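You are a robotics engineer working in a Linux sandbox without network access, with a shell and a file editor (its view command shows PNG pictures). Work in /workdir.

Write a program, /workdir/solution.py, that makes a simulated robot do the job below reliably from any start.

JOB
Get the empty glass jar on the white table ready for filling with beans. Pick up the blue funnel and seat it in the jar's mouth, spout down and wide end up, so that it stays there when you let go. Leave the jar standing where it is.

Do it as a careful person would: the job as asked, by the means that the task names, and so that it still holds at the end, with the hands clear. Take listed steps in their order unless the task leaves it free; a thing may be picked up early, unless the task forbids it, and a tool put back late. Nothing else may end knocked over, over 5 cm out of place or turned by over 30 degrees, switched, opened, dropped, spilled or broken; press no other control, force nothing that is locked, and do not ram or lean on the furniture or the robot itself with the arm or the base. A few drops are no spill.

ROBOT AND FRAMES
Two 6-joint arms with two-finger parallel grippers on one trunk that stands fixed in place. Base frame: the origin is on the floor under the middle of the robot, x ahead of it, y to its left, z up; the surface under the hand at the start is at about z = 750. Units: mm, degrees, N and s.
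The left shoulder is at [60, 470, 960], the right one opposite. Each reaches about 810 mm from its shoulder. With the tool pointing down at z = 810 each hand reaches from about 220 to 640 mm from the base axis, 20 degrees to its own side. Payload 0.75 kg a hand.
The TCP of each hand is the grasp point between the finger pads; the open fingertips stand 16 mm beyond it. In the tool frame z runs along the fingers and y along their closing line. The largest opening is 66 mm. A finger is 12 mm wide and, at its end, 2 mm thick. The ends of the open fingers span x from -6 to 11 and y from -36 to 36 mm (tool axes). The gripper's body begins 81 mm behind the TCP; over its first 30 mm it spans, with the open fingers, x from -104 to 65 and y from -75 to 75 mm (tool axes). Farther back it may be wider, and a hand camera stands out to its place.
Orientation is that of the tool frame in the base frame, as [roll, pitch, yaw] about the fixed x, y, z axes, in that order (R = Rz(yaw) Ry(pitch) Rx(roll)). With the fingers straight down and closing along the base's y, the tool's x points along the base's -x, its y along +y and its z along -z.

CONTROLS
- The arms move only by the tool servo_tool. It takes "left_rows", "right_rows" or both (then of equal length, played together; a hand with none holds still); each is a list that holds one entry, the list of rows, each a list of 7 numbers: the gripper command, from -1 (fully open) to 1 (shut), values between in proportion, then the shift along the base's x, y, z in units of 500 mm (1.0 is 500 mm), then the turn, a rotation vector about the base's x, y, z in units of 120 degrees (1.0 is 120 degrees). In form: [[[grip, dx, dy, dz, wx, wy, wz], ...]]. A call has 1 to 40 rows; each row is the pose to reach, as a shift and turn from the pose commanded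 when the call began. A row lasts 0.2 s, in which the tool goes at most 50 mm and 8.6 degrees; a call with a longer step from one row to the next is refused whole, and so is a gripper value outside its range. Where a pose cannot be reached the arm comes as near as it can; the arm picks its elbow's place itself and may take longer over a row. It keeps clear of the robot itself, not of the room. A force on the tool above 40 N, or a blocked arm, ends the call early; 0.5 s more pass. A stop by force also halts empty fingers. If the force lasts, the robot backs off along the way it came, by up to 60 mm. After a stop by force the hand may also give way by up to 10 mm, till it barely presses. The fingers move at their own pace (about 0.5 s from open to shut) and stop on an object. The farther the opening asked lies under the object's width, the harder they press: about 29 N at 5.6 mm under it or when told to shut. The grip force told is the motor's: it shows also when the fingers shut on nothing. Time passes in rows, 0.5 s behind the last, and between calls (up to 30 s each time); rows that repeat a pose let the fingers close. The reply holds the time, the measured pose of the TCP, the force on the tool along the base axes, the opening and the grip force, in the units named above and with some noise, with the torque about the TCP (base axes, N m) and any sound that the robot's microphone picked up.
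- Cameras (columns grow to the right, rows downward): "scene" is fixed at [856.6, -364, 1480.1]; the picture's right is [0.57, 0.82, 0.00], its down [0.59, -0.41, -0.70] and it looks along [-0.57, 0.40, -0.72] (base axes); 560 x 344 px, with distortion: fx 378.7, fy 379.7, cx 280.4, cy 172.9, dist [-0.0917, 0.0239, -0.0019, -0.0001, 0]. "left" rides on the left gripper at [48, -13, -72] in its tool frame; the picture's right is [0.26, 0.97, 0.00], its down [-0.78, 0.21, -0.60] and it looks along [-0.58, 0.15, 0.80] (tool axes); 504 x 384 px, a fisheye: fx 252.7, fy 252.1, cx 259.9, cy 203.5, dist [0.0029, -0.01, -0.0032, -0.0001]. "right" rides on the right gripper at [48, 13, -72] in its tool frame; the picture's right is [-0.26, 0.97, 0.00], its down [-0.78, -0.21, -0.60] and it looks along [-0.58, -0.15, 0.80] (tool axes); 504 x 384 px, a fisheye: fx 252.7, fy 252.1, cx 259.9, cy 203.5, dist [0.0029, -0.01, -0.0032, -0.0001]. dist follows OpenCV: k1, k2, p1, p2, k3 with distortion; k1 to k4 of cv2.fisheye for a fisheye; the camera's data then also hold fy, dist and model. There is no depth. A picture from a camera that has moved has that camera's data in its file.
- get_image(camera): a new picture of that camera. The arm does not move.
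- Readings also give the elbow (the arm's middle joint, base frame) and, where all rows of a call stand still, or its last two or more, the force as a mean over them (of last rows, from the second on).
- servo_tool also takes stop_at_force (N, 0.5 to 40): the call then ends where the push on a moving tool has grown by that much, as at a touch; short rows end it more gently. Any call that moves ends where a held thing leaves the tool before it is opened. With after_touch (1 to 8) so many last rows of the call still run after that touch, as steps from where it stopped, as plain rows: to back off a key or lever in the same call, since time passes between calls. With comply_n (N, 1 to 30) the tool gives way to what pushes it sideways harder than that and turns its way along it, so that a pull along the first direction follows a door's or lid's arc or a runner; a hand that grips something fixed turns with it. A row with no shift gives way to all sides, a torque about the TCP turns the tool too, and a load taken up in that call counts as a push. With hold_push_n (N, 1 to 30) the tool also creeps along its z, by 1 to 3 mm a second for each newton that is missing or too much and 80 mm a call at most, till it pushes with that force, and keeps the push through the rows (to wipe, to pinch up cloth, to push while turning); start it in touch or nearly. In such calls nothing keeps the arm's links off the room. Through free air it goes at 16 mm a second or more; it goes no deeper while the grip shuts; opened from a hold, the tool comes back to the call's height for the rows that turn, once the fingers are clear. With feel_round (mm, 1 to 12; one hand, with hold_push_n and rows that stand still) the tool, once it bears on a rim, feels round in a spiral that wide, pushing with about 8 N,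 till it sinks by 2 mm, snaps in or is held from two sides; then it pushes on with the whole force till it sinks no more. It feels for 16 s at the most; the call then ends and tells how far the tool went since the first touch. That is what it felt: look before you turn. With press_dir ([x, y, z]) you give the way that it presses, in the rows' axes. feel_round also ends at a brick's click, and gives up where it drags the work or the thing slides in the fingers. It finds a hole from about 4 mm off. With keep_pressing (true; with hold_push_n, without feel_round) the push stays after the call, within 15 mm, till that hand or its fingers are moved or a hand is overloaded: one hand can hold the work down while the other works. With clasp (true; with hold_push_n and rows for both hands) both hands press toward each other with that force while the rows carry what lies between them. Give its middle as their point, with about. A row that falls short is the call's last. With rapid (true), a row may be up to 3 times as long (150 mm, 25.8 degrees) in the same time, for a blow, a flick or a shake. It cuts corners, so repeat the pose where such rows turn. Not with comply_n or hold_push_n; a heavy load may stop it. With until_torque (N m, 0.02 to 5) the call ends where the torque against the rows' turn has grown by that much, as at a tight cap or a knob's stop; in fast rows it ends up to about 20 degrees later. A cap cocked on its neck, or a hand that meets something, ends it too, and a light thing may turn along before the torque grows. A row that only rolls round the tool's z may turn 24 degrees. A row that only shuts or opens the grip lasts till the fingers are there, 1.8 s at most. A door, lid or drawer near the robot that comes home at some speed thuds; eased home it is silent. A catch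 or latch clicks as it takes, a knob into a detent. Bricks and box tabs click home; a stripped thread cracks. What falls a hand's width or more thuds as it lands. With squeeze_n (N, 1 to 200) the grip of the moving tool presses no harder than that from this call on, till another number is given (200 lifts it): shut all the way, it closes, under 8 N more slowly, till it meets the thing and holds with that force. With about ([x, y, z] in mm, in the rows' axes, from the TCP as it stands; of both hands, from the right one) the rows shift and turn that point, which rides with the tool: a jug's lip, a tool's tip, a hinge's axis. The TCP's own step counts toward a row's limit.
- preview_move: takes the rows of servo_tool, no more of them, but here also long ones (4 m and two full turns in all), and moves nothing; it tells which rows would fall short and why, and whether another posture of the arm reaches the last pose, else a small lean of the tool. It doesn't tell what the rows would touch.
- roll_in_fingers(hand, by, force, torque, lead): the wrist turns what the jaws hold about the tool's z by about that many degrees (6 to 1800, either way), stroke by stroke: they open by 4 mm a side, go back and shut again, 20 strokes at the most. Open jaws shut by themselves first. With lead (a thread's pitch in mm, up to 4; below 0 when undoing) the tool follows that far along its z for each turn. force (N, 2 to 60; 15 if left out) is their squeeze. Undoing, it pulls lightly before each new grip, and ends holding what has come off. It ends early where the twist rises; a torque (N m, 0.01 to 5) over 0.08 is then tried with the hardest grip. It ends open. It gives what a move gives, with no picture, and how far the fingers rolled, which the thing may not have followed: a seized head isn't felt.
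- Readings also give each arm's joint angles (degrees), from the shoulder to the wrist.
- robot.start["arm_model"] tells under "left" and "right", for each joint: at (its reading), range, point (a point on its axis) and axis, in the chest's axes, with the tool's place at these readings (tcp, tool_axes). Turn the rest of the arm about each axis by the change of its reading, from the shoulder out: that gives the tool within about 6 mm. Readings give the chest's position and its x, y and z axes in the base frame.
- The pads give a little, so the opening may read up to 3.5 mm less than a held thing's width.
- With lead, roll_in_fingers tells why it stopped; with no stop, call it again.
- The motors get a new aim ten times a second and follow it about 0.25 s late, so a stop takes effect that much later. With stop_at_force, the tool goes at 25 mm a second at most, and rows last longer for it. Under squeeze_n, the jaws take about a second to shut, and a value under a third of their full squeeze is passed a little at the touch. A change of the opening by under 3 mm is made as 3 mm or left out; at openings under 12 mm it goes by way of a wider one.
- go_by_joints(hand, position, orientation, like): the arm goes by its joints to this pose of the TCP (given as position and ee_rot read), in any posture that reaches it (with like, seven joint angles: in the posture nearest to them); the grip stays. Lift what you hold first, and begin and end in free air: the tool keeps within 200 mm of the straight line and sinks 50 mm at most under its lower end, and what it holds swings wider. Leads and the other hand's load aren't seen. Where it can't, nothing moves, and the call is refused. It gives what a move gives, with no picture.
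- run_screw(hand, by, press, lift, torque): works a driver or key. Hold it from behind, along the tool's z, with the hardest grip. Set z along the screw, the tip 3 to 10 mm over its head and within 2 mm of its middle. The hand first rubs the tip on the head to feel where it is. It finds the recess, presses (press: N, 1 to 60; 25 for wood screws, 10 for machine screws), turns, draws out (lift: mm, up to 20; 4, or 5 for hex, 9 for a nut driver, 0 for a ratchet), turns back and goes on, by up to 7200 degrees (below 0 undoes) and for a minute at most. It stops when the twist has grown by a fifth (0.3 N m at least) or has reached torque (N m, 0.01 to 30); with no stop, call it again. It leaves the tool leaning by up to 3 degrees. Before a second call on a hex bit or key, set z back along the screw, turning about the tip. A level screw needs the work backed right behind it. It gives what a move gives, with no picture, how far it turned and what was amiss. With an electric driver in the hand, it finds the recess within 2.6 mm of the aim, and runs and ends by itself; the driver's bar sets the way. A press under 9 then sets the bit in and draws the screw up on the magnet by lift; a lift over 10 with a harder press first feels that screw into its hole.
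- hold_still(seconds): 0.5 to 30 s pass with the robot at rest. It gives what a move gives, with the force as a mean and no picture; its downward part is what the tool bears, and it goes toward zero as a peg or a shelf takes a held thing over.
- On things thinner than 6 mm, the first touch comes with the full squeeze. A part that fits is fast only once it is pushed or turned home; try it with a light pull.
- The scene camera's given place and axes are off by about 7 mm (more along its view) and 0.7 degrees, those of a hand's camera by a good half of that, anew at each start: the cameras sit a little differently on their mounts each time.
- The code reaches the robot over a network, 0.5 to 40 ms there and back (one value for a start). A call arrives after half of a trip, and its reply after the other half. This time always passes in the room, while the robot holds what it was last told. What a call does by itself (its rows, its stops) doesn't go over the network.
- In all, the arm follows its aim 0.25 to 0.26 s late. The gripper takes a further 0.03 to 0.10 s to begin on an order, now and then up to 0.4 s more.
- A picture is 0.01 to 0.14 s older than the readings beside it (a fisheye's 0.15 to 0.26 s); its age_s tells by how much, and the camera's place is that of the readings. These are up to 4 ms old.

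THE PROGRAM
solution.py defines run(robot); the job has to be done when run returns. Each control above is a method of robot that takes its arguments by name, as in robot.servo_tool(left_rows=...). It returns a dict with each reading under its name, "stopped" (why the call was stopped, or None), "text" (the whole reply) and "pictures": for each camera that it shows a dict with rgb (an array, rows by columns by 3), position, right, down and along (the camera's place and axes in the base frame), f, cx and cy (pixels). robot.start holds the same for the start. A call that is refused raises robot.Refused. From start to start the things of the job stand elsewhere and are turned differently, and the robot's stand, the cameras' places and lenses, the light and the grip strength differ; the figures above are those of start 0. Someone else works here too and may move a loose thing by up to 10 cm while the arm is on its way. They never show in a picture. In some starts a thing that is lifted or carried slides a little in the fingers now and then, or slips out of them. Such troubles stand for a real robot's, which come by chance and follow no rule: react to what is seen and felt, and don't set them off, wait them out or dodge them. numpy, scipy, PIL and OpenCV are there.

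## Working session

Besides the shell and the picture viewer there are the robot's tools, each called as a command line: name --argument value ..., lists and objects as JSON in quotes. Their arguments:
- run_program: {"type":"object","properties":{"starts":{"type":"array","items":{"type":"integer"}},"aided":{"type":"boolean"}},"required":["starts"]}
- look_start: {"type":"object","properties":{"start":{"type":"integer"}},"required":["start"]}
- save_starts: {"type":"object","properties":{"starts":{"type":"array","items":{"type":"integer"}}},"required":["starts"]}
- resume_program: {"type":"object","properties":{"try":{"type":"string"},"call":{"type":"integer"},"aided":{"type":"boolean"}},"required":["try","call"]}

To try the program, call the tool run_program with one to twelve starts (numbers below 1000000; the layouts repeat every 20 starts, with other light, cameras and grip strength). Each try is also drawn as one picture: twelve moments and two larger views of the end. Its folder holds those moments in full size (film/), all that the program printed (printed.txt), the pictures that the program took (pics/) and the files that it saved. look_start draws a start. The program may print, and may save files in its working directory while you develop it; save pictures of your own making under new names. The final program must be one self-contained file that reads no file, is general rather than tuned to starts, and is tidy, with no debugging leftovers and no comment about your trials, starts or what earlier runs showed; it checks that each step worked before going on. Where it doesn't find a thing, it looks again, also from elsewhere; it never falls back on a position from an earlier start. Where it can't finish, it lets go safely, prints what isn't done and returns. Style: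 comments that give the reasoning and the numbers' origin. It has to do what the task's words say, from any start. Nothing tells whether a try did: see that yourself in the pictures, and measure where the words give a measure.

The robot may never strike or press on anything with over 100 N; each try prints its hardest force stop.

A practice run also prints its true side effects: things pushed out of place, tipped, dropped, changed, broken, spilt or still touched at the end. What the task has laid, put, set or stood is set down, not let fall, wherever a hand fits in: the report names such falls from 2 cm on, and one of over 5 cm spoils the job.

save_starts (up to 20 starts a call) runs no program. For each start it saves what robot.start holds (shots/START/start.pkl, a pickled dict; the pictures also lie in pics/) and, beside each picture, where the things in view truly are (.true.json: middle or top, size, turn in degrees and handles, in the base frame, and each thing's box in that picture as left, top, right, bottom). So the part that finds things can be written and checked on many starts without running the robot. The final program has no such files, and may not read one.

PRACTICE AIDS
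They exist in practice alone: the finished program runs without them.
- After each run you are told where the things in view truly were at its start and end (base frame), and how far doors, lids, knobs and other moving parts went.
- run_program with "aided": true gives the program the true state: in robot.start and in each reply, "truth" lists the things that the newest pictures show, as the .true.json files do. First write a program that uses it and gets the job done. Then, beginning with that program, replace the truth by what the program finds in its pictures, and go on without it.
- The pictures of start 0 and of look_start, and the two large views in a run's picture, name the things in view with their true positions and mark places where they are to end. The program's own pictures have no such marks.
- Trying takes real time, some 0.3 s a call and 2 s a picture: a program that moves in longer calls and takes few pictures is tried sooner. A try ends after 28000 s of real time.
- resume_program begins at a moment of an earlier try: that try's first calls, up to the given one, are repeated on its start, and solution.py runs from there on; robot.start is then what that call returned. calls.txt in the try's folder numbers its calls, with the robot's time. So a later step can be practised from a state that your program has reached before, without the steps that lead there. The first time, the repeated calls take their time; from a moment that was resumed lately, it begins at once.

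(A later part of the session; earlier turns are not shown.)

View /workdir/v/f.png

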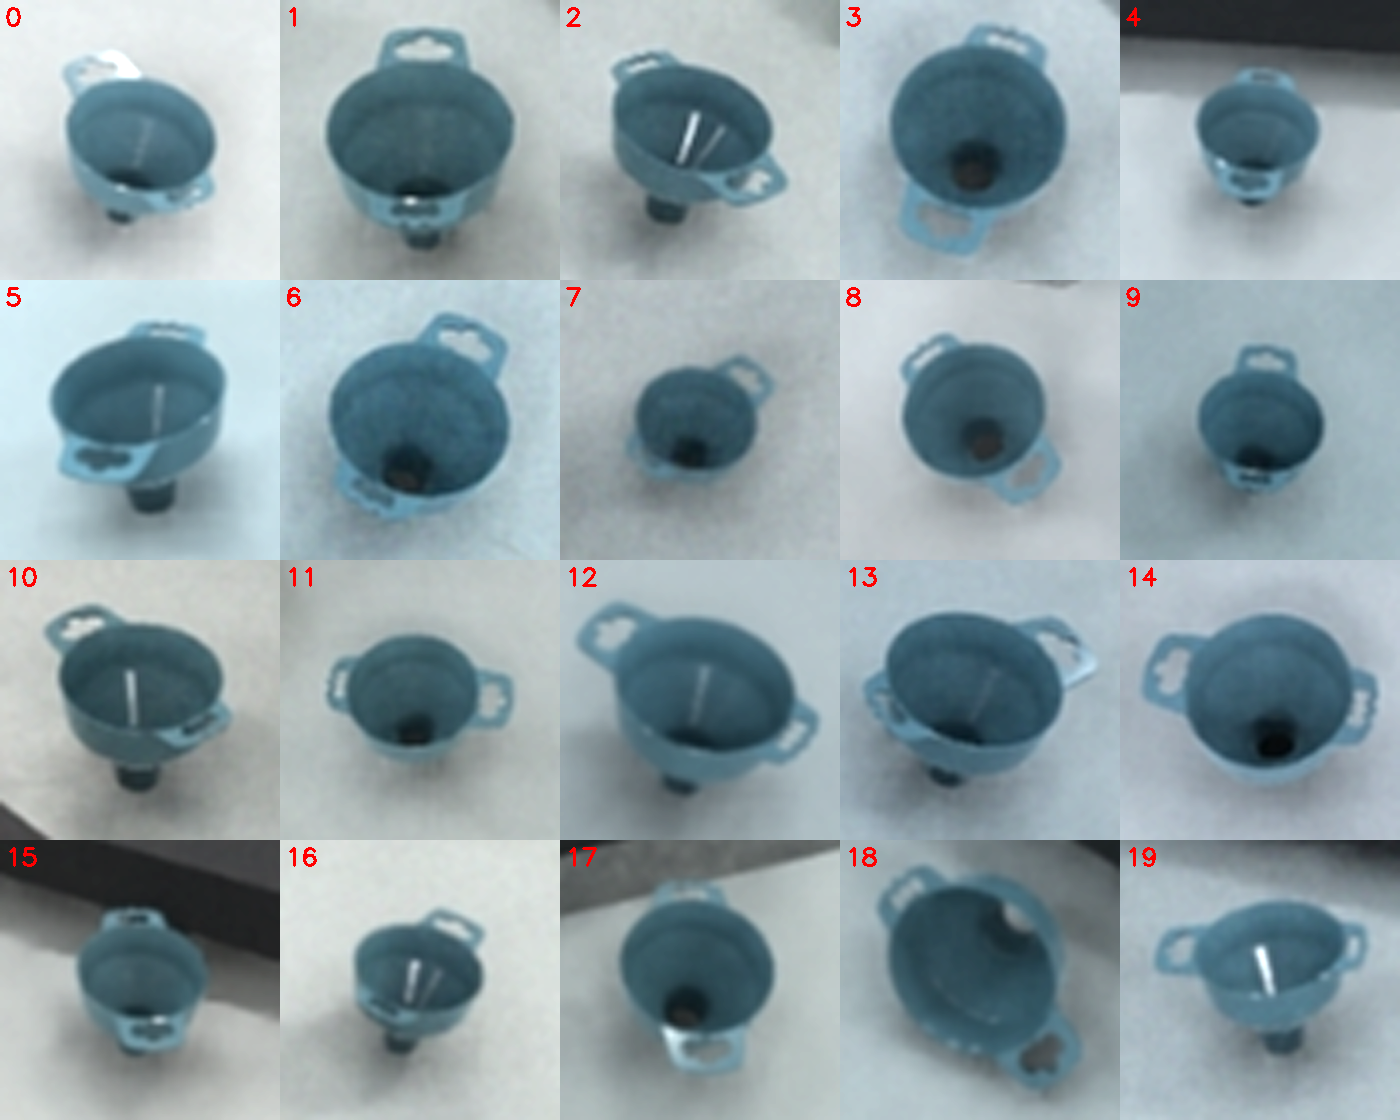

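```bash
cd /workdir; mkdir -p dev; cat > dev/base.py <<'EOF'
import math, pickle, time
import numpy as np, cv2
from scipy.spatial.transform import Rotation as Rot

def unit(v):
    v=np.asarray(v,float); return v/np.linalg.norm(v)
def rotv(v): return Rot.from_rotvec(v).as_matrix()
def logr(R): return Rot.from_matrix(R).as_rotvec()
def tool_R(az,tilt):
    """camera side (tool x) toward azimuth az; tilt>0: camera on top (hand leans away from camera side... tool z points to az)"""
    a=math.radians(az); t=math.radians(tilt)
    h=np.array([math.cos(a),math.sin(a),0]); up=np.array([0,0,1.])
    z=-up*math.cos(t)+h*math.sin(t); x=h*math.cos(t)+up*math.sin(t)
    return np.column_stack([x,np.cross(z,x),z])
class Bot:
    def __init__(s,robot):
        s.r=robot; s.last=robot.start; s.grip={'left':-1,'right':-1}; s.log=[]
    def pose(s,h):
        return np.array(s.last[h+'_position'],float), Rot.from_euler('xyz',s.last[h+'_ee_rot'],degrees=True).as_matrix()
    def move(s,h,p=None,R=None,grip=None,step=35,dstep=7,hold=1,**kw):
        p0,R0=s.pose(h)
        d=np.zeros(3) if p is None else np.asarray(p,float)-p0
        w=np.zeros(3) if R is None else logr(R@R0.T)
        if grip is not None: s.grip[h]=grip
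        n=max(1,math.ceil(np.linalg.norm(d)/step),math.ceil(math.degrees(np.linalg.norm(w))/dstep))
        rows=[[s.grip[h],*(d*k/n/500),*(np.degrees(w)*k/n/120)] for k in list(range(1,n+1))+[n]*hold]
        s.last=s.r.servo_tool(**{h+'_rows':[[[float(x) for x in r] for r in rows]]},**kw)
        p1,R1=s.pose(h)
        print('move',h,'t',s.last['t'],'err',None if p is None else np.round(p1-p,1),None if R is None else np.round(np.degrees(logr(R1@R.T)),1),'F',s.last[h+'_wrist_force'],'w',s.last[h+'_grip_width'],'j',s.last[h+'_joint angles'],s.last['stopped'],list(s.last.get('pictures',{})))
        return s.last
    def pic(s,c,tag=''):
        r=s.r.get_image(camera=c)
        s.log.append(dict(tag=tag,cam=c,pic=r['pictures'][c],truth=r.get('truth'),read={k:v for k,v in s.last.items() if k not in('pictures',)},own={k:v for k,v in r.items() if k not in('pictures',)}))
        return r
    def save(s): pickle.dump(s.log,open('log.pkl','wb'))
def truth(r,name):
    t=r['truth']
    if isinstance(t,dict): t=t['things']
    return [x for x in t if x['name']==name][0]
EOF
cat > dev/e1.py <<'EOF'
def run(robot):
    b=Bot(robot)
    print(robot.start['truth'])
    F=np.array(truth(robot.start,'funnel')['centre']); J=np.array(truth(robot.start,'glass jar')['centre'])
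    for h,C,top in (('left',F,822),('right',J,862)):
        S=np.array([60,470 if h=='left' else -470])
        az=math.degrees(math.atan2(*(S-C[:2])[::-1]))
        for (da,tilt,dist) in [(0,0,200),(0,0,110),(0,0,70),(0,-25,110),(0,-35,110),(60,0,110),(110,10,110),(150,30,110),(160,45,110),(160,45,70)]:
            a=az+da*(1 if h=='right' else -1)
            R=tool_R(a,tilt)
            cam_dir=R@np.array([-0.58,0,0.8])
            p=np.array([C[0],C[1],top])-unit(cam_dir)*dist
            p[2]=max(p[2],top+55)
            b.move(h,p,R); r=b.move(h,p,R)
            r=b.pic(h,f'{h} {da} {tilt} {dist}')
        print(r['text'], r.keys())
        b.pic('scene')
        p,R=b.pose(h); b.move(h,p+[0,0,100]); 
        if h=='left': b.move(h,[350,350,1050],tool_R(a,10))
    b.save()
EOF
cat dev/base.py dev/e1.py > solution.py
```

```text
(no output)
```

run_program --starts '[0]' --aided true

```text
start 0: the program ran to its end; ended at 60 s after 65 calls; force stops 0; side effects: none; picture: runs/002_start0/film.png
truly, at the start (base frame, mm): funnel middle [512.0, 107.0, 786.0], turned -13.0 degrees; glass jar middle [482.0, -170.0, 806.0], turned 25.0 degrees; bowl middle [652.0, -222.0, 779.0], turned -90.0 degrees; glass stopper middle [552.0, -413.0, 772.0], turned -90.0 degrees
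truly, at the end (base frame, mm): funnel middle [512.0, 107.0, 786.0], turned -13.0 degrees; jar top [482.0, -170.0, 756.0], turned 25.0 degrees; glass jar middle [482.0, -170.0, 806.0], turned 25.0 degrees; bowl middle [652.0, -222.0, 779.0], turned -90.0 degrees; glass stopper middle [552.0, -413.0, 772.0], turned -90.0 degrees; sponge middle [365.0, 566.0, 766.0]; bowl middle [525.0, 565.0, 779.0], turned -90.0 degrees
 [1.9 0.6 0.7] [ 0.4 -0.7 -0. ] F [-15.0, -12.8, -5.1] w 66.1 j [35.4, 20.5, 0.0, 82.8, -0.1, 76.1, 0.0] None []
move right t 37.5 err [-2.1 -1.7  0.6] [-0.2  0.3 -0. ] F [-15.4, -11.6, -1.5] w 66.1 j [35.4, 26.5, 0.0, 79.5, 0.0, 74.5, 0.0] None []
move right t 38.5 err [ 0.8  0.6 -0.7] [-0.1  0.2 -0. ] F [-16.4, -12.2, -3.0] w 66.1 j [35.4, 27.2, 0.0, 78.7, 0.0, 74.4, 0.0] None []
move right t 40.0 err [ 1.9  3.8 -3.9] [-0.4  0.4  0.1] F [12.9, 9.6, -1.9] w 66.1 j [35.7, 5.5, 0.0, 116.3, -0.2, 33.9, 0.2] None []
move right t 41.0 err [-0.6  1.3  0.3] [0.2 0.2 0.2] F [12.4, 10.3, -0.2] w 66.1 j [35.4, 4.2, 0.0, 117.1, 0.7, 33.7, -0.7] None []
move right t 42.2 err [ 1.1 -0.2  1.1] [-0.2 -0.1 -0.2] F [13.7, 7.4, -1.0] w 66.1 j [35.5, -0.2, 0.0, 126.6, -1.2, 18.5, 1.2] None []
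move right t 43.1 err [ 0.6 -0.6  0.9] [-0.1 -0.3 -0.2] F [12.2, 8.2, -1.0] w 66.1 j [35.5, -0.3, 0.0, 126.9, -1.3, 18.2, 1.3] None []
move right t 46.0 err [-3.2 -2.4  3.8] [ 1.7  1.5 -0.8] F [-20.1, -11.4, -5.6] w 66.1 j [27.9, 27.1, 0.0, 71.5, 2.1, 81.8, -67.1] None []
move right t 47.0 err [ 0.8 -0.5  1.3] [-0.3  0.3  0.5] F [-12.4, -6.8, -1.4] w 66.1 j [28.8, 28.1, 0.0, 70.5, -0.3, 81.8, -67.1] None []
move right t 49.4 err [-0.6  0.1 -2.8] [ 0.5  0.7 -0. ] F [-20.5, -15.5, -5.3] w 66.1 j [33.8, 35.7, 0.0, 57.0, -8.6, 84.0, -111.0] None []
move right t 50.3 err [ 0.8  0.4 -0.5] [0.1 0.2 0.3] F [-12.7, -9.5, -2.1] w 66.1 j [33.9, 35.8, 0.0, 56.4, -9.2, 84.2, -111.2] None []
move right t 52.5 err [  2.1   0.4 -12.4] [-0.2  1.6 -0. ] F [16.8, 13.1, 1.6] w 66.1 j [40.6, 20.7, 0.0, 85.9, -20.6, 51.5, -135.0] None []
move right t 53.5 err [0.5 0.5 0.4] [-0.2 -0.   0.6] F [15.6, 14.1, 1.7] w 66.1 j [41.1, 19.1, 0.0, 86.2, -21.8, 51.5, -134.8] None []
move right t 54.9 err [ 0.7 -0.6  3.7] [ 0.1 -0.3 -0.3] F [12.9, 12.9, -1.0] w 66.1 j [43.8, 8.6, 0.0, 107.8, -44.1, 29.4, -118.7] None []
move right t 55.8 err [-0.7 -0.1  0.7] [ 0.1 -0.4  0.3] F [10.7, 10.5, 0.3] w 66.1 j [43.8, 8.5, 0.0, 108.5, -44.6, 28.5, -118.6] None []
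move right t 57.0 err [-2.2  1.9 15.6] [ 1.2 -1.1  0.2] F [1.6, 3.6, 6.4] w 66.1 j [43.6, 11.5, 0.0, 110.2, -53.1, 24.3, -108.9] None []
move right t 58.1 err [-0.8 -0.9 -2.6] [-0.1  0.3  0.2] F [-5.6, -4.0, 2.6] w 66.1 j [43.2, 13.6, 0.0, 110.2, -53.5, 24.0, -108.7] None []
taken dict_keys(['stopped', 'text', 'taken', 'truth', 'pictures'])
move right t 59.6 err [  2.1   0.9 -20.9] None F [-1.8, -2.9, -10.3] w 66.1 j [43.1, 8.0, 0.0, 100.4, -32.5, 37.2, -132.7] None []
```

```bash
cd /workdir; ls runs/002_start0 runs/002_start0/pics | head -30; head -24 runs/002_start0/printed.txt | cut -c1-220; python3 -c "
import pickle,cv2,numpy as np
L=pickle.load(open('runs/002_start0/log.pkl','rb'))
for side in ('left','right'):
  ims=[]
  for e in L:
    if e['cam']==side:
        im=e['pic']['rgb'][:,:,::-1].copy(); cv2.putText(im,e['tag'],(5,25),0,0.7,(0,0,255),2); ims.append(im)
  ims=[ims[i] for i in (0,1,2,3,5,6,7,8,9)]
  cv2.imwrite(f'v/{side}.png',np.vstack([np.hstack(ims[r*3:r*3+3]) for r in range(3)]))
"
```

```text
runs/002_start0:
calls.txt
film
film.png
log.pkl
pics
printed.txt
solution.py

runs/002_start0/pics:
000_left.json
000_left.png
000_right.json
000_right.png
000_scene.json
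000_scene.png
003_left.json
003_left.png
007_left.json
007_left.png
010_left.json
010_left.png
013_left.json
013_left.png
017_left.json
017_left.png
020_left.json
020_left.png
024_left.json
024_left.png
[{'name': 'funnel', 'centre': [512.0, 107.0, 786.0], 'size': [121.0, 87.0, 72.0], 'yaw': -13.0, 'tilt': 0, 'foot_top_z': [750.0, 822.0]}, {'name': 'glass jar', 'centre': [482.0, -170.0, 806.0], 'size': [110.0, 110.0, 112
move left t 1.9 err [-4.2  0.8  3. ] [-0.5  0.9  0.2] F [-11.1, 7.0, -1.2] w 66.1 j [38.6, 20.7, 0.0, 75.6, 0.9, 84.1, -0.1] None []
move left t 2.9 err [ 0.1 -0.2 -1.1] [-0.2  0.3 -0.3] F [-12.0, 9.3, -2.4] w 66.1 j [38.6, 21.4, 0.0, 75.2, 0.4, 83.5, -0.5] None []
move left t 4.3 err [-1.1  2.4  1.9] [0.3 0.3 0.3] F [-14.0, 12.4, -1.0] w 66.1 j [38.7, 34.9, 0.0, 66.5, -0.1, 79.1, 0.1] None []
move left t 5.2 err [ 1.9 -1.3 -0.2] [-0.2 -0.5  0.1] F [-9.3, 6.7, 1.1] w 66.1 j [38.8, 35.2, 0.0, 66.3, -0.2, 78.0, 0.0] None []
move left t 6.4 err [-0.9  1.2 -2.1] [ 0.3  0.  -0. ] F [-15.9, 12.4, -0.7] w 66.1 j [38.8, 42.1, 0.0, 60.6, -0.2, 77.4, 0.0] None []
move left t 7.4 err [-0.4  0.1 -1.7] [-0.2  0.1 -0. ] F [-9.3, 7.0, 1.2] w 66.1 j [38.7, 42.2, 0.0, 60.5, 0.2, 77.4, -0.1] None []
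move left t 9.0 err [  0.5   0.1 -11.9] [ 0.8  1.  -0.1] F [11.8, -10.4, -4.2] w 66.1 j [38.7, 20.1, 0.0, 105.2, 0.3, 31.1, -0.5] None []
move left t 9.9 err [0.4 0.3 1.3] [ 0.1 -0.2 -0.1] F [12.0, -9.2, -3.8] w 66.1 j [38.8, 18.2, 0.0, 105.7, -0.2, 31.0, -0.1] None []
move left t 11.1 err [-1.6 -0.5  1.1] [-0.3  0.2 -0.2] F [10.8, -9.1, -4.3] w 66.1 j [38.8, 14.3, 0.0, 116.1, 1.2, 14.8, -1.1] None []
move left t 12.1 err [-0.4  0.3  1.8] [-0.2 -0.1  0.2] F [3.8, -3.4, -3.1] w 66.1 j [38.8, 14.2, 0.0, 116.1, -0.2, 14.5, 0.4] None []
move left t 14.9 err [ 4.  -0.6  8.6] [-1.8  1.1  0.2] F [-21.4, 13.5, -4.6] w 66.1 j [32.0, 44.9, 0.0, 47.2, 2.0, 87.9, -66.7] None []
move left t 15.8 err [ -0.6   1.1 -10.5] [ 0.5  0.9 -0.3] F [17.1, -10.4, 2.7] w 66.1 j [32.8, 45.0, 0.0, 50.6, 0.1, 85.4, -66.3] None []
move left t 18.2 err [-0.4 -1.   8.8] [-1.4  0.2 -0.1] F [-8.0, 6.3, 0.2] w 66.1 j [37.2, 61.1, 0.0, 14.6, -8.2, 99.8, -113.4] None []
move left t 19.2 err [ 0.2  0.9 -2.5] [-0.   0.4 -0.2] F [5.2, -2.7, 3.1] w 66.1 j [37.4, 61.2, 0.0, 16.8, -9.2, 98.6, -113.3] None []
move left t 21.4 err [  0.7  -0.4 -17.1] [0.8 1.5 0.3] F [17.2, -16.3, -1.1] w 66.1 j [43.6, 35.3, 0.0, 70.3, -20.7, 52.7, -135.7] None []
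move left t 22.3 err [0.9 0.4 1.4] [ 0.2  0.1 -0.5] F [14.3, -14.3, -1.5] w 66.1 j [43.6, 33.2, 0.0, 70.7, -21.0, 52.6, -136.4] None []
move left t 23.9 err [-0.6 -0.5  3.1] [-0.5  0.2 -0.4] F [12.7, -12.9, -2.7] w 66.1 j [45.8, 22.1, 0.0, 95.8, -43.5, 26.8, -119.9] None []
move left t 24.8 err [0.5 0.  4.7] [-0.5 -0.5 -0. ] F [7.5, -4.9, -3.4] w 66.1 j [45.9, 22.1, 0.0, 95.9, -45.3, 27.0, -118.1] None []
move left t 26.0 err [-1.8 -1.7 15.5] [-0.9 -1.2 -0. ] F [0.8, -1.9, 4.7] w 66.1 j [46.0, 25.5, 0.0, 96.9, -54.4, 23.6, -108.3] None []
move left t 27.0 err [-1.3  1.9 -3.7] [0.5 0.3 0.1] F [-6.9, 6.1, 4.1] w 66.1 j [45.6, 27.4, 0.0, 97.0, -53.8, 23.5, -109.0] None []
taken dict_keys(['stopped', 'text', 'taken', 'truth', 'pictures'])
move left t 28.4 err [  3.1  -3.7 -20.6] None F [-0.6, -0.4, -8.9] w 66.1 j [45.5, 21.8, 0.0, 88.4, -33.3, 35.2, -132.2] None []
move left t 31.0 err [ 4.  -2.6 21.1] [-1.3 -1.2  0.8] F [11.4, -5.2, 2.8] w 66.1 j [22.7, -15.3, 0.0, 105.0, -0.1, 78.6, -175.2] None []
```

View /workdir/v/left.png

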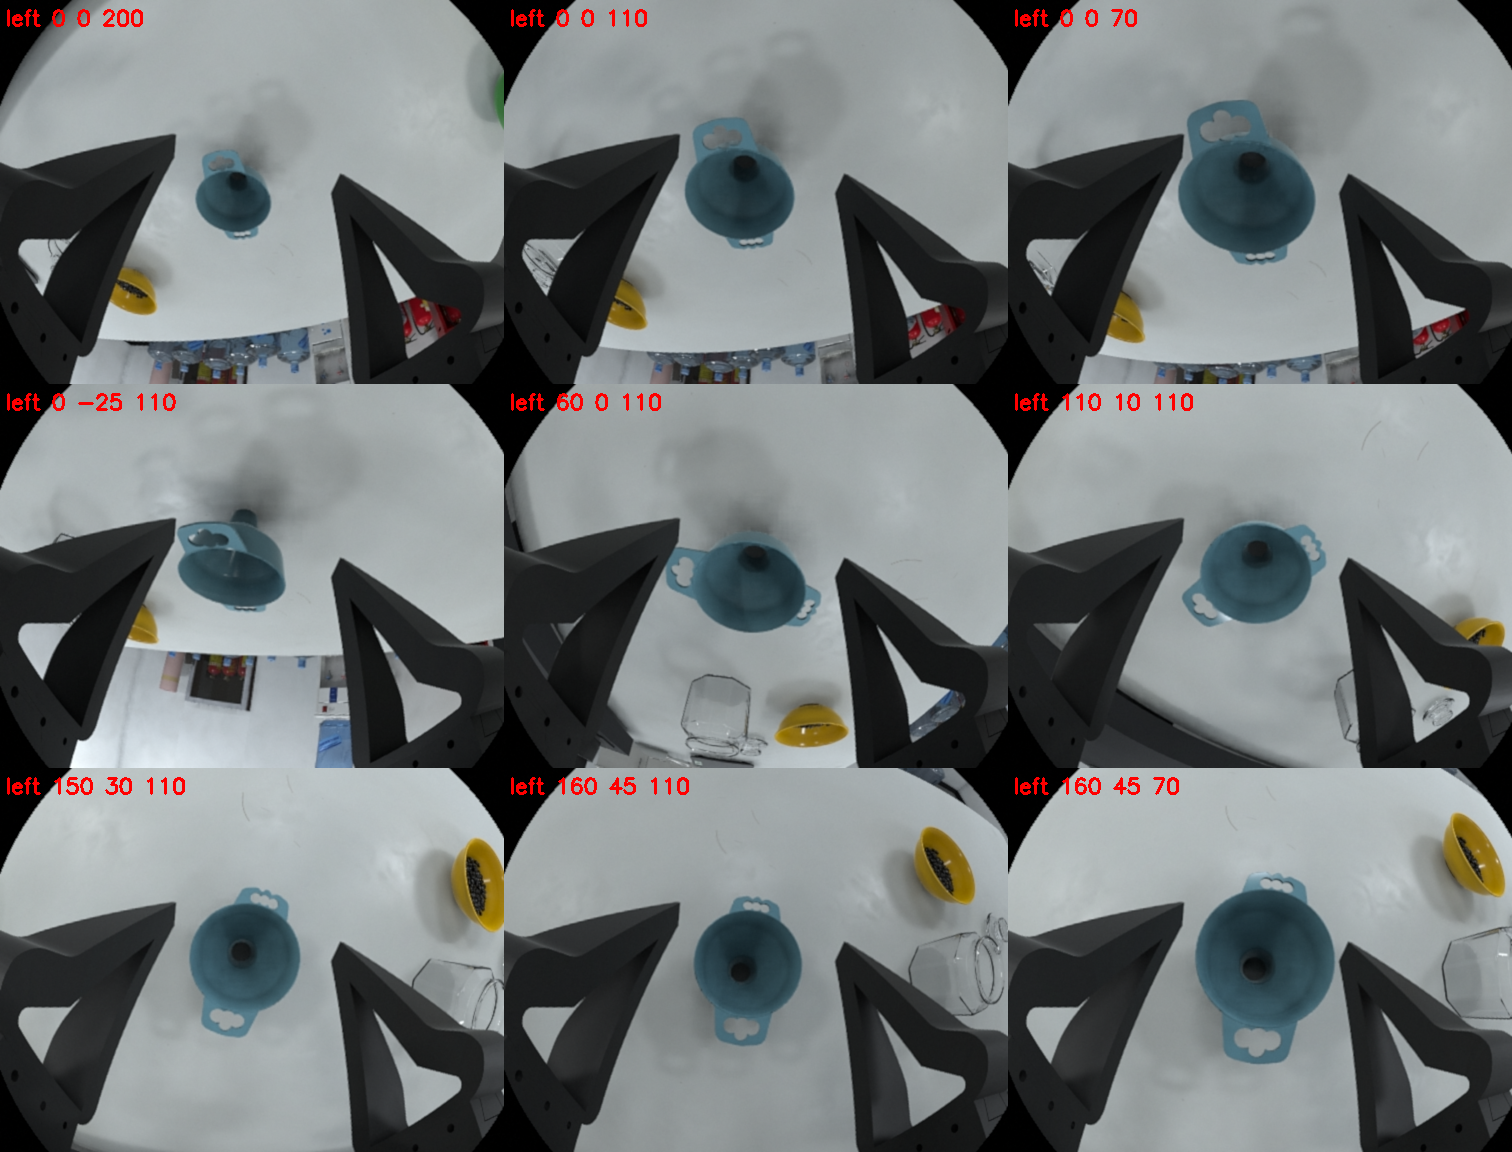

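View /workdir/v/right.png

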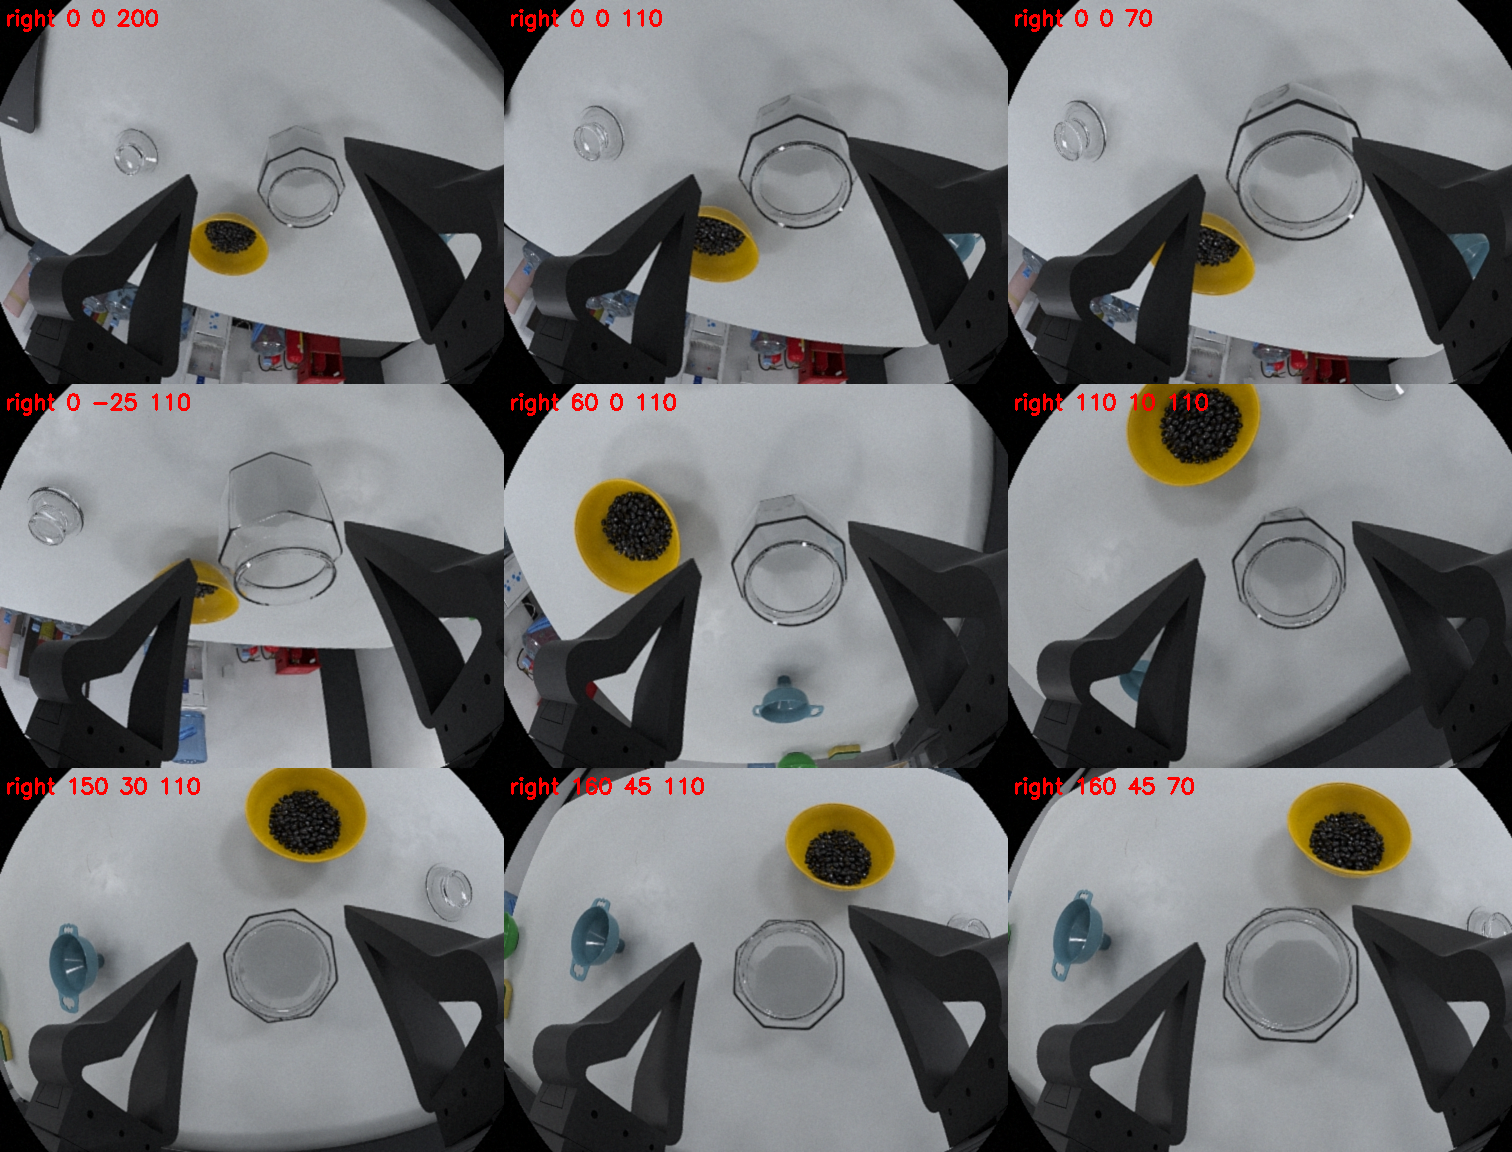

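```bash
cd /workdir; cat > dev/cam.py <<'EOF'
import numpy as np, cv2
class Cam:
    def __init__(s,p):
        s.rgb=p['rgb']; s.o=np.array(p['position'],float)
        M=np.column_stack([p['right'],p['down'],p['along']]); u,_,vt=np.linalg.svd(M); s.R=u@vt
        s.f=np.array([p['f'],p.get('fy',p['f'])]); s.c=np.array([p['cx'],p['cy']]); s.k=np.array(p.get('dist',[0]*5),float); s.fish=p.get('model')=='fisheye'
    def pix(s,q):
        x,y,z=q[...,0],q[...,1],q[...,2]; k=s.k
        if s.fish:
            r=np.hypot(x,y)+1e-9; t=np.arctan2(r,z); t2=t*t
            g=t*(1+t2*(k[0]+t2*(k[1]+t2*(k[2]+t2*k[3]))))/r
            return np.stack([x*g,y*g],-1)*s.f+s.c
        x=x/z;y=y/z;r2=x*x+y*y; g=1+r2*(k[0]+r2*(k[1]+r2*k[4]))
        return np.stack([x*g+2*k[2]*x*y+k[3]*(r2+2*x*x),y*g+k[2]*(r2+2*y*y)+2*k[3]*x*y],-1)*s.f+s.c
    def proj(s,P): return s.pix((np.asarray(P,float)-s.o)@s.R)
    def virtual(s,target,size,half,up=(0,0,1)):
        d=np.asarray(target,float)-s.o; D=np.linalg.norm(d); z=d/D
        x=np.cross(z,up); x/=np.linalg.norm(x); y=np.cross(z,x)
        g=(np.arange(size)-(size-1)/2)/size*2*half
        P=np.asarray(target)+g[None,:,None]*x+g[:,None,None]*y
        uv=s.proj(P).astype(np.float32)
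        return cv2.remap(s.rgb,uv[...,0],uv[...,1],cv2.INTER_CUBIC)
EOF
cd dev; python3 -c "
import pickle,cv2,numpy as np
from cam import *
L=pickle.load(open('../runs/002_start0/log.pkl','rb'))
l=[e for e in L if e['cam']=='left']; r=[e for e in L if e['cam']=='right']
F=[512,107,795];J=[482,-170,820]
a=[Cam(l[i]['pic']).virtual(F,480,95) for i in (2,4,9)]
b=[Cam(r[i]['pic']).virtual(J,480,95) for i in (2,4,9)]
cv2.imwrite('../v/z.png',np.vstack([np.hstack(a),np.hstack(b)])[:,:,::-1])
"
```

```text
(no output)
```

View /workdir/v/z.png

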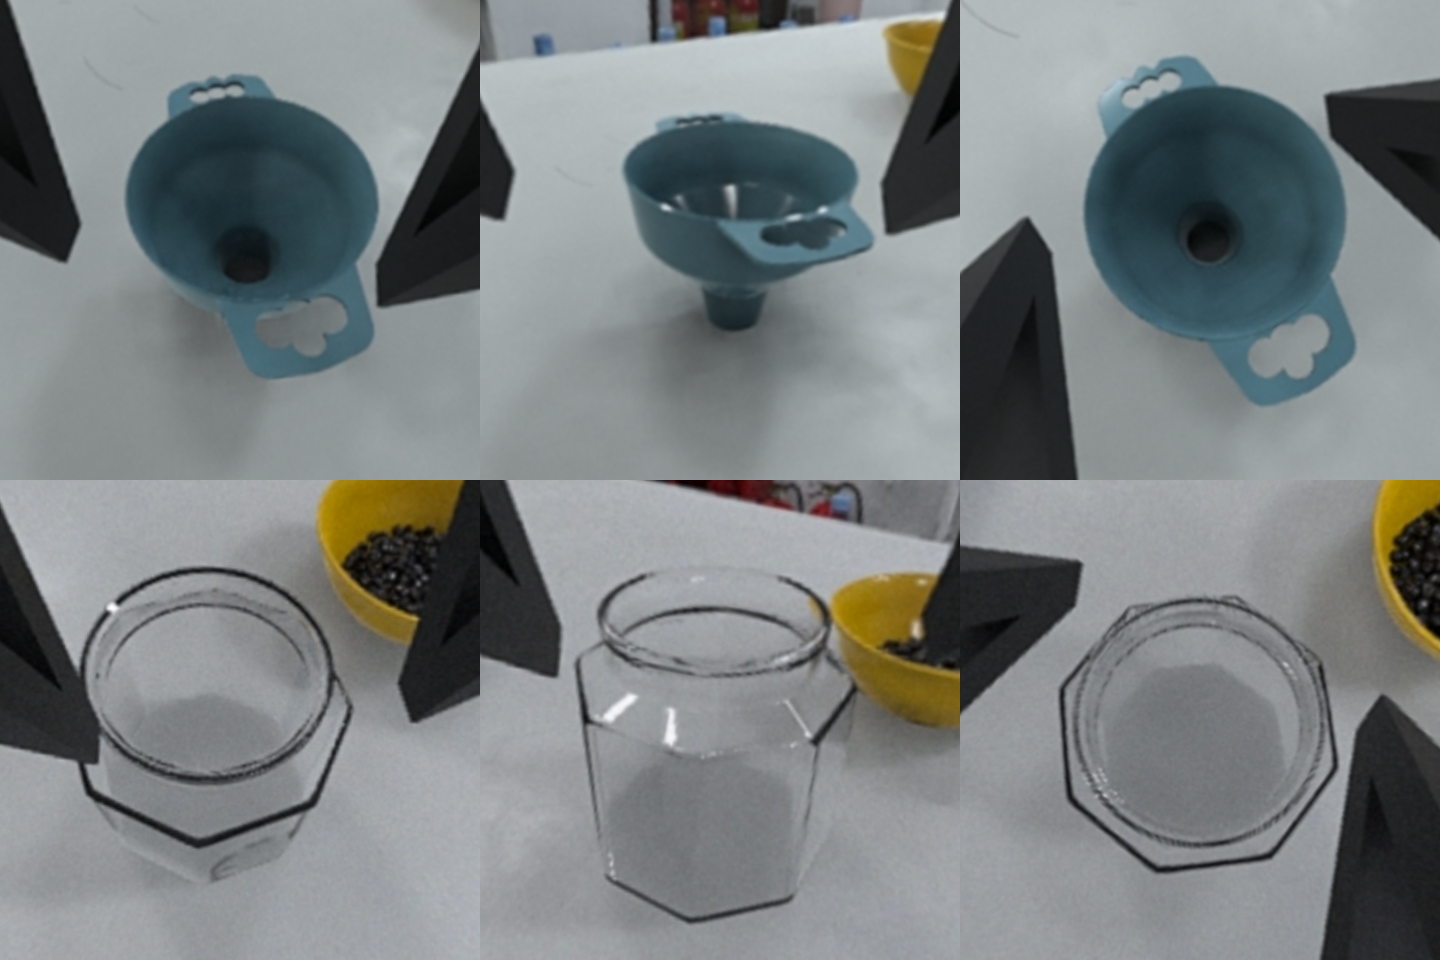

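```bash
cd /workdir/dev; cat > t_col.py <<'EOF'
import pickle,cv2,numpy as np,json
for i in range(20):
    d=pickle.load(open(f'../shots/{i}/start.pkl','rb'))
    out=[]
    for c in ('scene','left','right'):
        im=d['pictures'][c]['rgb'].astype(float)
        for t in json.load(open(f'../shots/{i}/pics/000_{c}.true.json'))['things']:
            if t['name']=='funnel':
                l,tp,r,b=t['box']; l=max(l,0);tp=max(tp,0)
                box=im[tp:b,l:r].reshape(-1,3)
                ring=im[max(tp-25,0):b+25,max(l-25,0):r+25].reshape(-1,3)
                w=np.median(ring[ring.sum(1)>np.percentile(ring.sum(1),60)],0)
                n=box/w; s=(n[:,2]-n[:,0])/(n[:,2]+n[:,0]+1e-6)
                k=s>0.12
                if k.sum()>100: out.append(f"{c} w{w.astype(int)} f{np.round(np.median(n[k],0),2)} s{np.round(np.percentile(s[k],[10,50,90]),2)}")
    print(i,' | '.join(out))
EOF
python3 t_col.py | cut -c1-230
python3 -c "
import pickle,cv2,numpy as np
from cam import *
L=pickle.load(open('../runs/002_start0/log.pkl','rb'))
l=[e for e in L if e['cam']=='left']
im=l[9]['pic']['rgb']
for x in range(180,335,3): print(x,im[200,x],end=' ; ')
"
```

```text
0 scene w[168 172 173] f[0.35 0.5  0.56] s[0.16 0.23 0.27] | left w[175 183 184] f[0.26 0.37 0.41] s[0.16 0.24 0.26] | right w[172 176 180] f[0.35 0.48 0.53] s[0.14 0.18 0.25]
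1 scene w[141 149 148] f[0.33 0.46 0.51] s[0.16 0.22 0.26] | left w[131 141 140] f[0.27 0.42 0.47] s[0.18 0.25 0.28] | right w[155 162 160] f[0.26 0.4  0.44] s[0.17 0.25 0.28]
180 [133 139 140] ; 183 [130 136 136] ; 186 [128 135 136] ; 189 [ 76 102 111] ; 192 [ 62  95 107] ; 195 [56 87 99] ; 198 [53 83 94] ; 201 [45 71 81] ; 204 [50 77 87] ; 207 [48 75 86] ; 210 [48 75 86] ; 213 [48 74 84] ; 216 [45 71 80] ; 219 [44 69 78] ; 222 [44 69 78] ; 225 [44 68 78] ; 228 [42 65 75] ; 231 [39 57 65] ; 234 [39 48 50] ; 237 [20 23 23] ; 240 [20 24 24] ; 243 [19 23 24] ; 246 [18 22 22] ; 249 [16 20 21] ; 252 [14 17 18] ; 255 [10 13 14] ; 258 [14 20 22] ; 261 [19 28 30] ; 264 [28 41 45] ; 267 [37 55 62] ; 270 [41 64 72] ; 273 [42 66 74] ; 276 [42 66 74] ; 279 [42 66 74] ; 282 [42 67 75] ; 285 [47 72 80] ; 288 [50 75 84] ; 291 [48 76 85] ; 294 [49 75 84] ; 297 [51 77 85] ; 300 [50 77 86] ; 303 [48 74 82] ; 306 [47 72 80] ; 309 [44 70 78] ; 312 [48 75 83] ; 315 [52 79 88] ; 318 [56 84 93] ; 321 [59 89 98] ; 324 [ 65  94 104] ; 327 [138 150 154] ; 330 [146 153 155] ; 333 [40 44 44] ; Traceback (most recent call last):
  File "/workdir/dev/t_col.py", line 9, in <module>
    l,tp,r,b=t['box']; l=max(l,0);tp=max(tp,0)
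             ~^^^^^^^
KeyError: 'box'
```

```bash
cd /workdir/dev; sed -i "s/if t\['name'\]=='funnel':/if t['name']=='funnel' and 'box' in t:/" t_col.py; python3 t_col.py | cut -c1-230
```

```text
0 scene w[168 172 173] f[0.35 0.5  0.56] s[0.16 0.23 0.27] | left w[175 183 184] f[0.26 0.37 0.41] s[0.16 0.24 0.26] | right w[172 176 180] f[0.35 0.48 0.53] s[0.14 0.18 0.25]
1 scene w[141 149 148] f[0.33 0.46 0.51] s[0.16 0.22 0.26] | left w[131 141 140] f[0.27 0.42 0.47] s[0.18 0.25 0.28] | right w[155 162 160] f[0.26 0.4  0.44] s[0.17 0.25 0.28]
2 scene w[142 149 150] f[0.31 0.45 0.51] s[0.15 0.23 0.28] | left w[152 157 158] f[0.28 0.41 0.46] s[0.15 0.23 0.26]
3 scene w[139 151 157] f[0.29 0.43 0.48] s[0.17 0.25 0.29] | left w[152 158 158] f[0.29 0.43 0.49] s[0.18 0.24 0.28] | right w[135 137 137] f[0.28 0.42 0.47] s[0.16 0.25 0.28]
4 scene w[144 153 157] f[0.33 0.47 0.53] s[0.16 0.23 0.26] | left w[165 171 175] f[0.3  0.44 0.5 ] s[0.17 0.24 0.26] | right w[158 163 164] f[0.35 0.51 0.57] s[0.16 0.24 0.27]
5 scene w[152 170 176] f[0.31 0.44 0.49] s[0.16 0.22 0.27] | left w[168 182 170] f[0.29 0.43 0.47] s[0.18 0.24 0.26] | right w[157 174 174] f[0.31 0.46 0.52] s[0.16 0.24 0.28]
6 scene w[138 155 160] f[0.3  0.46 0.52] s[0.17 0.26 0.31] | left w[148 159 168] f[0.26 0.39 0.44] s[0.16 0.24 0.29]
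7 scene w[128 136 138] f[0.29 0.43 0.49] s[0.15 0.26 0.3 ] | left w[150 159 160] f[0.28 0.4  0.44] s[0.15 0.23 0.27]
8 scene w[142 148 152] f[0.31 0.45 0.51] s[0.16 0.24 0.27] | left w[159 170 174] f[0.32 0.47 0.53] s[0.18 0.24 0.26]
9 scene w[115 130 136] f[0.31 0.46 0.52] s[0.16 0.26 0.34] | left w[132 151 156] f[0.21 0.32 0.37] s[0.15 0.27 0.32] | right w[136 146 148] f[0.26 0.38 0.43] s[0.15 0.25 0.32]
10 scene w[144 147 144] f[0.29 0.41 0.45] s[0.15 0.23 0.28] | left w[130 133 143] f[0.31 0.46 0.52] s[0.19 0.25 0.28] | right w[151 150 144] f[0.01 0.01 0.02] s[0.21 0.35 1.  ]
11 scene w[135 141 140] f[0.3  0.45 0.51] s[0.16 0.24 0.28] | left w[144 152 153] f[0.28 0.42 0.47] s[0.17 0.24 0.28] | right w[126 133 136] f[0.27 0.41 0.46] s[0.15 0.26 0.31]
12 scene w[130 141 144] f[0.32 0.48 0.54] s[0.16 0.24 0.29] | left w[113 132 141] f[0.19 0.31 0.35] s[0.15 0.29 0.35] | right w[147 159 162] f[0.35 0.48 0.54] s[0.14 0.19 0.26]
13 scene w[125 138 145] f[0.3  0.44 0.5 ] s[0.17 0.25 0.3 ] | left w[134 151 161] f[0.27 0.41 0.46] s[0.19 0.26 0.3 ]
14 scene w[134 143 150] f[0.33 0.48 0.55] s[0.17 0.24 0.3 ] | left w[149 163 174] f[0.25 0.37 0.43] s[0.16 0.26 0.31] | right w[135 145 150] f[0.23 0.34 0.39] s[0.15 0.26 0.32]
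15 scene w[139 142 140] f[0.32 0.46 0.51] s[0.15 0.22 0.25] | left w[133 144 148] f[0.29 0.43 0.49] s[0.19 0.26 0.28] | right w[121 133 136] f[0.   0.01 0.01] s[0.28 1.   1.  ]
16 scene w[155 160 157] f[0.28 0.4  0.45] s[0.15 0.23 0.28] | left w[162 157 149] f[0.23 0.35 0.39] s[0.15 0.24 0.28] | right w[164 167 163] f[0.24 0.35 0.39] s[0.15 0.24 0.28]
17 scene w[131 139 139] f[0.28 0.42 0.47] s[0.16 0.26 0.29] | left w[115 127 130] f[0.28 0.43 0.48] s[0.19 0.27 0.3 ] | right w[112 120 121] f[0.27 0.41 0.45] s[0.16 0.25 1.  ]
18 scene w[126 137 141] f[0.28 0.42 0.47] s[0.16 0.25 0.28] | left w[139 144 146] f[0.4  0.54 0.6 ] s[0.15 0.2  0.24] | right w[129 134 139] f[0.37 0.51 0.57] s[0.16 0.21 0.24]
19 scene w[128 139 145] f[0.42 0.59 0.66] s[0.15 0.21 0.26] | right w[128 136 143] f[0.25 0.38 0.43] s[0.16 0.27 0.31]
```

```bash
cd /workdir/dev; cat > fun.py <<'EOF'
import pickle,cv2,numpy as np,math
from scipy.optimize import least_squares
from scipy.ndimage import map_coordinates
from scipy.spatial.transform import Rotation as Rot
from cam import Cam
def rotv(v): return Rot.from_rotvec(v).as_matrix()
def logr(R): return Rot.from_matrix(R).as_rotvec()
def unit(v): return np.asarray(v,float)/np.linalg.norm(v)
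def rays(c,uv):
    p=((np.asarray(uv,float)-c.c)/c.f).reshape(-1,1,2)
    if c.fish:
        rd=np.linalg.norm(p[:,0],axis=1)+1e-9; t=rd.copy(); k=c.k
        for _ in range(8):
            t2=t*t; t=rd/(1+t2*(k[0]+t2*(k[1]+t2*(k[2]+t2*k[3]))))
        q=np.column_stack([p[:,0]*(np.sin(t)/rd)[:,None],np.cos(t)])
    else:
        u=cv2.undistortPoints(p,np.eye(3),c.k)[:,0]; q=np.column_stack([u,np.ones(len(u))]); q/=np.linalg.norm(q,axis=1)[:,None]
    return q@c.R.T
def balance(rgb):
    im=rgb.astype(np.float32); s=im.sum(2); sat=(im.max(2)-im.min(2))/(im.max(2)+1)
    k=(s>np.percentile(s,60))&(sat<0.25)
    return im/np.median(im[k],0)
def outline(c,near):
    n=balance(c.rgb); b=cv2.GaussianBlur((n[...,1]+n[...,2])/2-n[...,0],(0,0),0.8); lum=n.mean(2)
    m=((b>0.075)&(n[...,2]>n[...,1]-0.02)).astype(np.uint8)
    N,lab,st,cen=cv2.connectedComponentsWithStats(m)
    i=min([i for i in range(1,N) if st[i,4]>150],key=lambda i:np.linalg.norm(cen[i]-near))
    m=(lab==i).astype(np.uint8)
    cs,_=cv2.findContours(m,cv2.RETR_EXTERNAL,cv2.CHAIN_APPROX_NONE); P=max(cs,key=len)[:,0].astype(float)
    T=np.roll(P,-3,0)-np.roll(P,3,0); Nn=np.column_stack([-T[:,1],T[:,0]]); Nn/=np.linalg.norm(Nn,axis=1)[:,None]+1e-9
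    ts=np.arange(-3,4.01,0.25); S=P[:,None]+ts[None,:,None]*Nn[:,None]
    pr=map_coordinates(cv2.GaussianBlur(n[...,0],(0,0),0.6),[S[...,1],S[...,0]],order=1)
    ins=pr[:,:3].mean(1); out=pr[:,-3:].mean(1)
    half=(ins+out)/2
    t=ts[0]+0.25*((pr<half[:,None]).sum(1)-0.5)
    ok=(out>0.55)&(out-ins>0.15)
    Q=P+t[:,None]*Nn
    return Q[ok],m,n
ANG=np.linspace(0,2*np.pi,48,endpoint=False); CIR=np.column_stack([np.cos(ANG),np.sin(ANG)])
def parts(s):
    prof=[(43.5,0),(s[0],-s[1]),(s[2],-s[3]),(s[4],-72)]
    ring=[np.column_stack([CIR*r,np.full(len(CIR),z)]) for r,z in prof]
    P=[np.vstack(ring[i:i+2]) for i in range(3)]
    for sg,(L,w0,w1,L1) in ((-1,s[5:9]),(1,s[9:13])):
        h=[(36,w0),(L1-2.5,w1),(L1,w1-3),(L,4)]
        pts=[(sg*x,y*k,z) for x,y in h for k in(1,-1) for z in (0,-1.5)]
        P.append(np.array(pts,float))
    return P
S0=np.array([40,22,13.5,50,11, 66,24,18,64.5, 55,22,17,53.5])
def sd(P,R,p,o,V,q):
    out=[]
    for X in P:
        Y=(X@R.T+p-o)@V; y=(Y[:,:2]/Y[:,2:])
        H=y[cv2.convexHull(y.astype(np.float32),returnPoints=False)[:,0]]
        E=np.roll(H,-1,0)-H; n=np.column_stack([E[:,1],-E[:,0]]); n/=np.linalg.norm(n,axis=1)[:,None]+1e-12
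        out.append((q@n.T-(n*H).sum(1)).max(1))
    return np.min(out,0)
def frame(d):
    z=unit(d); x=unit(np.cross(z,[0.3,0.9,0.1])); return np.column_stack([x,np.cross(z,x),z])
EOF
cat > t_fun.py <<'EOF'
from fun import *
np.set_printoptions(precision=1,suppress=True,linewidth=150)
L=pickle.load(open('../runs/002_start0/log.pkl','rb'))
l=[e for e in L if e['cam']=='left']
Rt=rotv([0,0,math.radians(-13)]); pt=np.array([512,107,822.])+Rt@[5.5,0,0]
D=[]
for e in l:
    c=Cam(e['pic']); Q,m,n=outline(c,c.proj([512,107,800])); r=rays(c,Q); V=frame(r.mean(0)); q=r@V; q=q[:,:2]/q[:,2:]
    D.append((c,V,q,Q))
def res1(x,P,d):
    c,V,q,_=d; return sd(P,rotv(np.radians(x[3:]))@Rt,pt+x[:3],c.o,V,q)*250
X=[]
for d in D:
    P=parts(S0); x=np.zeros(6)
    x[:3]=least_squares(lambda y:res1(np.r_[y,0,0,0],P,d),x[:3],loss='soft_l1',f_scale=2).x
    r=least_squares(res1,x,args=(P,d),loss='cauchy',f_scale=1.5,diff_step=None); X.append(r.x); print(r.x,np.median(abs(r.fun)).round(2))
from scipy.sparse import lil_matrix
def resall(z):
    P=parts(z[:13]); return np.concatenate([res1(z[13+6*i:19+6*i],P,d) for i,d in enumerate(D)]+[(z[:13]-S0)*0.1])
sp=lil_matrix((sum(len(d[2]) for d in D)+13,13+6*len(D))); sp[:,:13]=1; k=0
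for i,d in enumerate(D): sp[k:k+len(d[2]),13+6*i:19+6*i]=1; k+=len(d[2])
r=least_squares(resall,np.r_[S0,np.ravel(X)],jac_sparsity=sp,loss='cauchy',f_scale=0.7,max_nfev=60)
print(r.x[:13],np.median(abs(r.fun)))
ims=[]
for i,(d,e) in enumerate(zip(D,l)):
    x=r.x[13+6*i:19+6*i]; c=d[0]
    # world correction C: true = C(read)
    Rm=rotv(np.radians(x[3:]))@Rt; pm=pt+x[:3]; C=Rt@Rm.T
    tcp=np.array(e['read']['left_position']); tt=C@(tcp-pm)+pt
    Rr=Rot.from_euler('xyz',e['read']['left_ee_rot'],degrees=True).as_matrix()
    print(e['tag'],x,'rot err',np.degrees(logr(C)),'tool',Rr.T@np.degrees(logr(C)),'tcp err',tt-tcp)
EOF
python3 t_fun.py
```

```text
[ 0.9 -5.3  0.2  0.  -2.7 -0.4] 0.23
[-1.9 -5.2  1.2  0.3 -1.6 -1. ] 0.24
[-2.8 -5.1  1.5  0.5 -1.3 -1. ] 0.35
[-4.5 -7.4  2.7 -0.2 -1.7 -0.4] 0.24
[-5.8 -7.5  3.2 -0.1 -1.4 -0.6] 0.4
[-2.4 -2.  -1.6 -0.4 -2.2 -0.2] 0.46
[ 0.4 -1.6 -2.9 -1.5 -0.7 -0.5] 0.53
[-0.5 -2.8  4.   0.4 -4.4 -1. ] 0.31
[-3.6 -5.1  3.5 -1.5 -5.  -1. ] 0.24
[-5.2 -5.9  3.1 -1.5 -3.3 -1.4] 0.31
[38.6 23.7 14.4 50.7 11.2 65.7 23.3 19.2 63.3 55.6 22.2 18.8 53.6] 0.18246688389128574
left 0 0 200 [ 0.6 -5.1  0.1  0.  -2.6 -0.4] rot err [-0.   2.6  0.4] tool [ 1.7  2.  -0.4] tcp err [6.2 4.6 4.1]
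left 0 0 110 [-2.2 -5.1  1.2  0.5 -1.7 -0.8] rot err [-0.5  1.7  0.8] tool [ 1.4  1.  -0.8] tcp err [ 4.1  5.1 -0. ]
left 0 0 70 [-3.1 -5.   1.4  0.5 -1.6 -0.8] rot err [-0.5  1.6  0.8] tool [ 1.4  0.9 -0.8] tcp err [ 4.1  5.  -0.7]
left 0 -25 110 [-4.9 -7.2  2.8 -0.  -1.7 -0.6] rot err [0.  1.7 0.6] tool [ 0.7  1.3 -1. ] tcp err [ 5.7  6.3 -0.5]
left 0 -35 110 [-5.9 -7.3  3.3 -0.1 -1.4 -0.9] rot err [0.1 1.4 0.9] tool [ 0.2  1.1 -1.2] tcp err [ 6.2  6.  -1.2]
left 60 0 110 [-2.7 -1.7 -1.5 -0.1 -2.1 -0.3] rot err [0.1 2.1 0.3] tool [ 2.1 -0.2 -0.3] tcp err [5.3 1.5 1.4]
left 110 10 110 [-0.2 -1.6 -2.7 -0.7 -1.4 -0.5] rot err [0.7 1.4 0.5] tool [ 1.4 -0.8 -0.2] tcp err [2.4 0.7 2.2]
left 150 30 110 [-0.8 -2.7  3.5  0.4 -3.9 -1. ] rot err [-0.4  3.9  1. ] tool [-0.4 -3.8 -1.3] tcp err [ 7.9  3.7 -4.3]
left 160 45 110 [-3.8 -5.1  3.3 -1.2 -4.4 -1.1] rot err [1.2 4.4 1.1] tool [ 0.6 -4.5 -1. ] tcp err [12.1  2.5 -2. ]
left 160 45 70 [-5.2 -6.   3.2 -1.  -2.5 -1.5] rot err [1.  2.5 1.5] tool [ 1.1 -2.7 -1. ] tcp err [ 7.6  4.6 -2.5]
```

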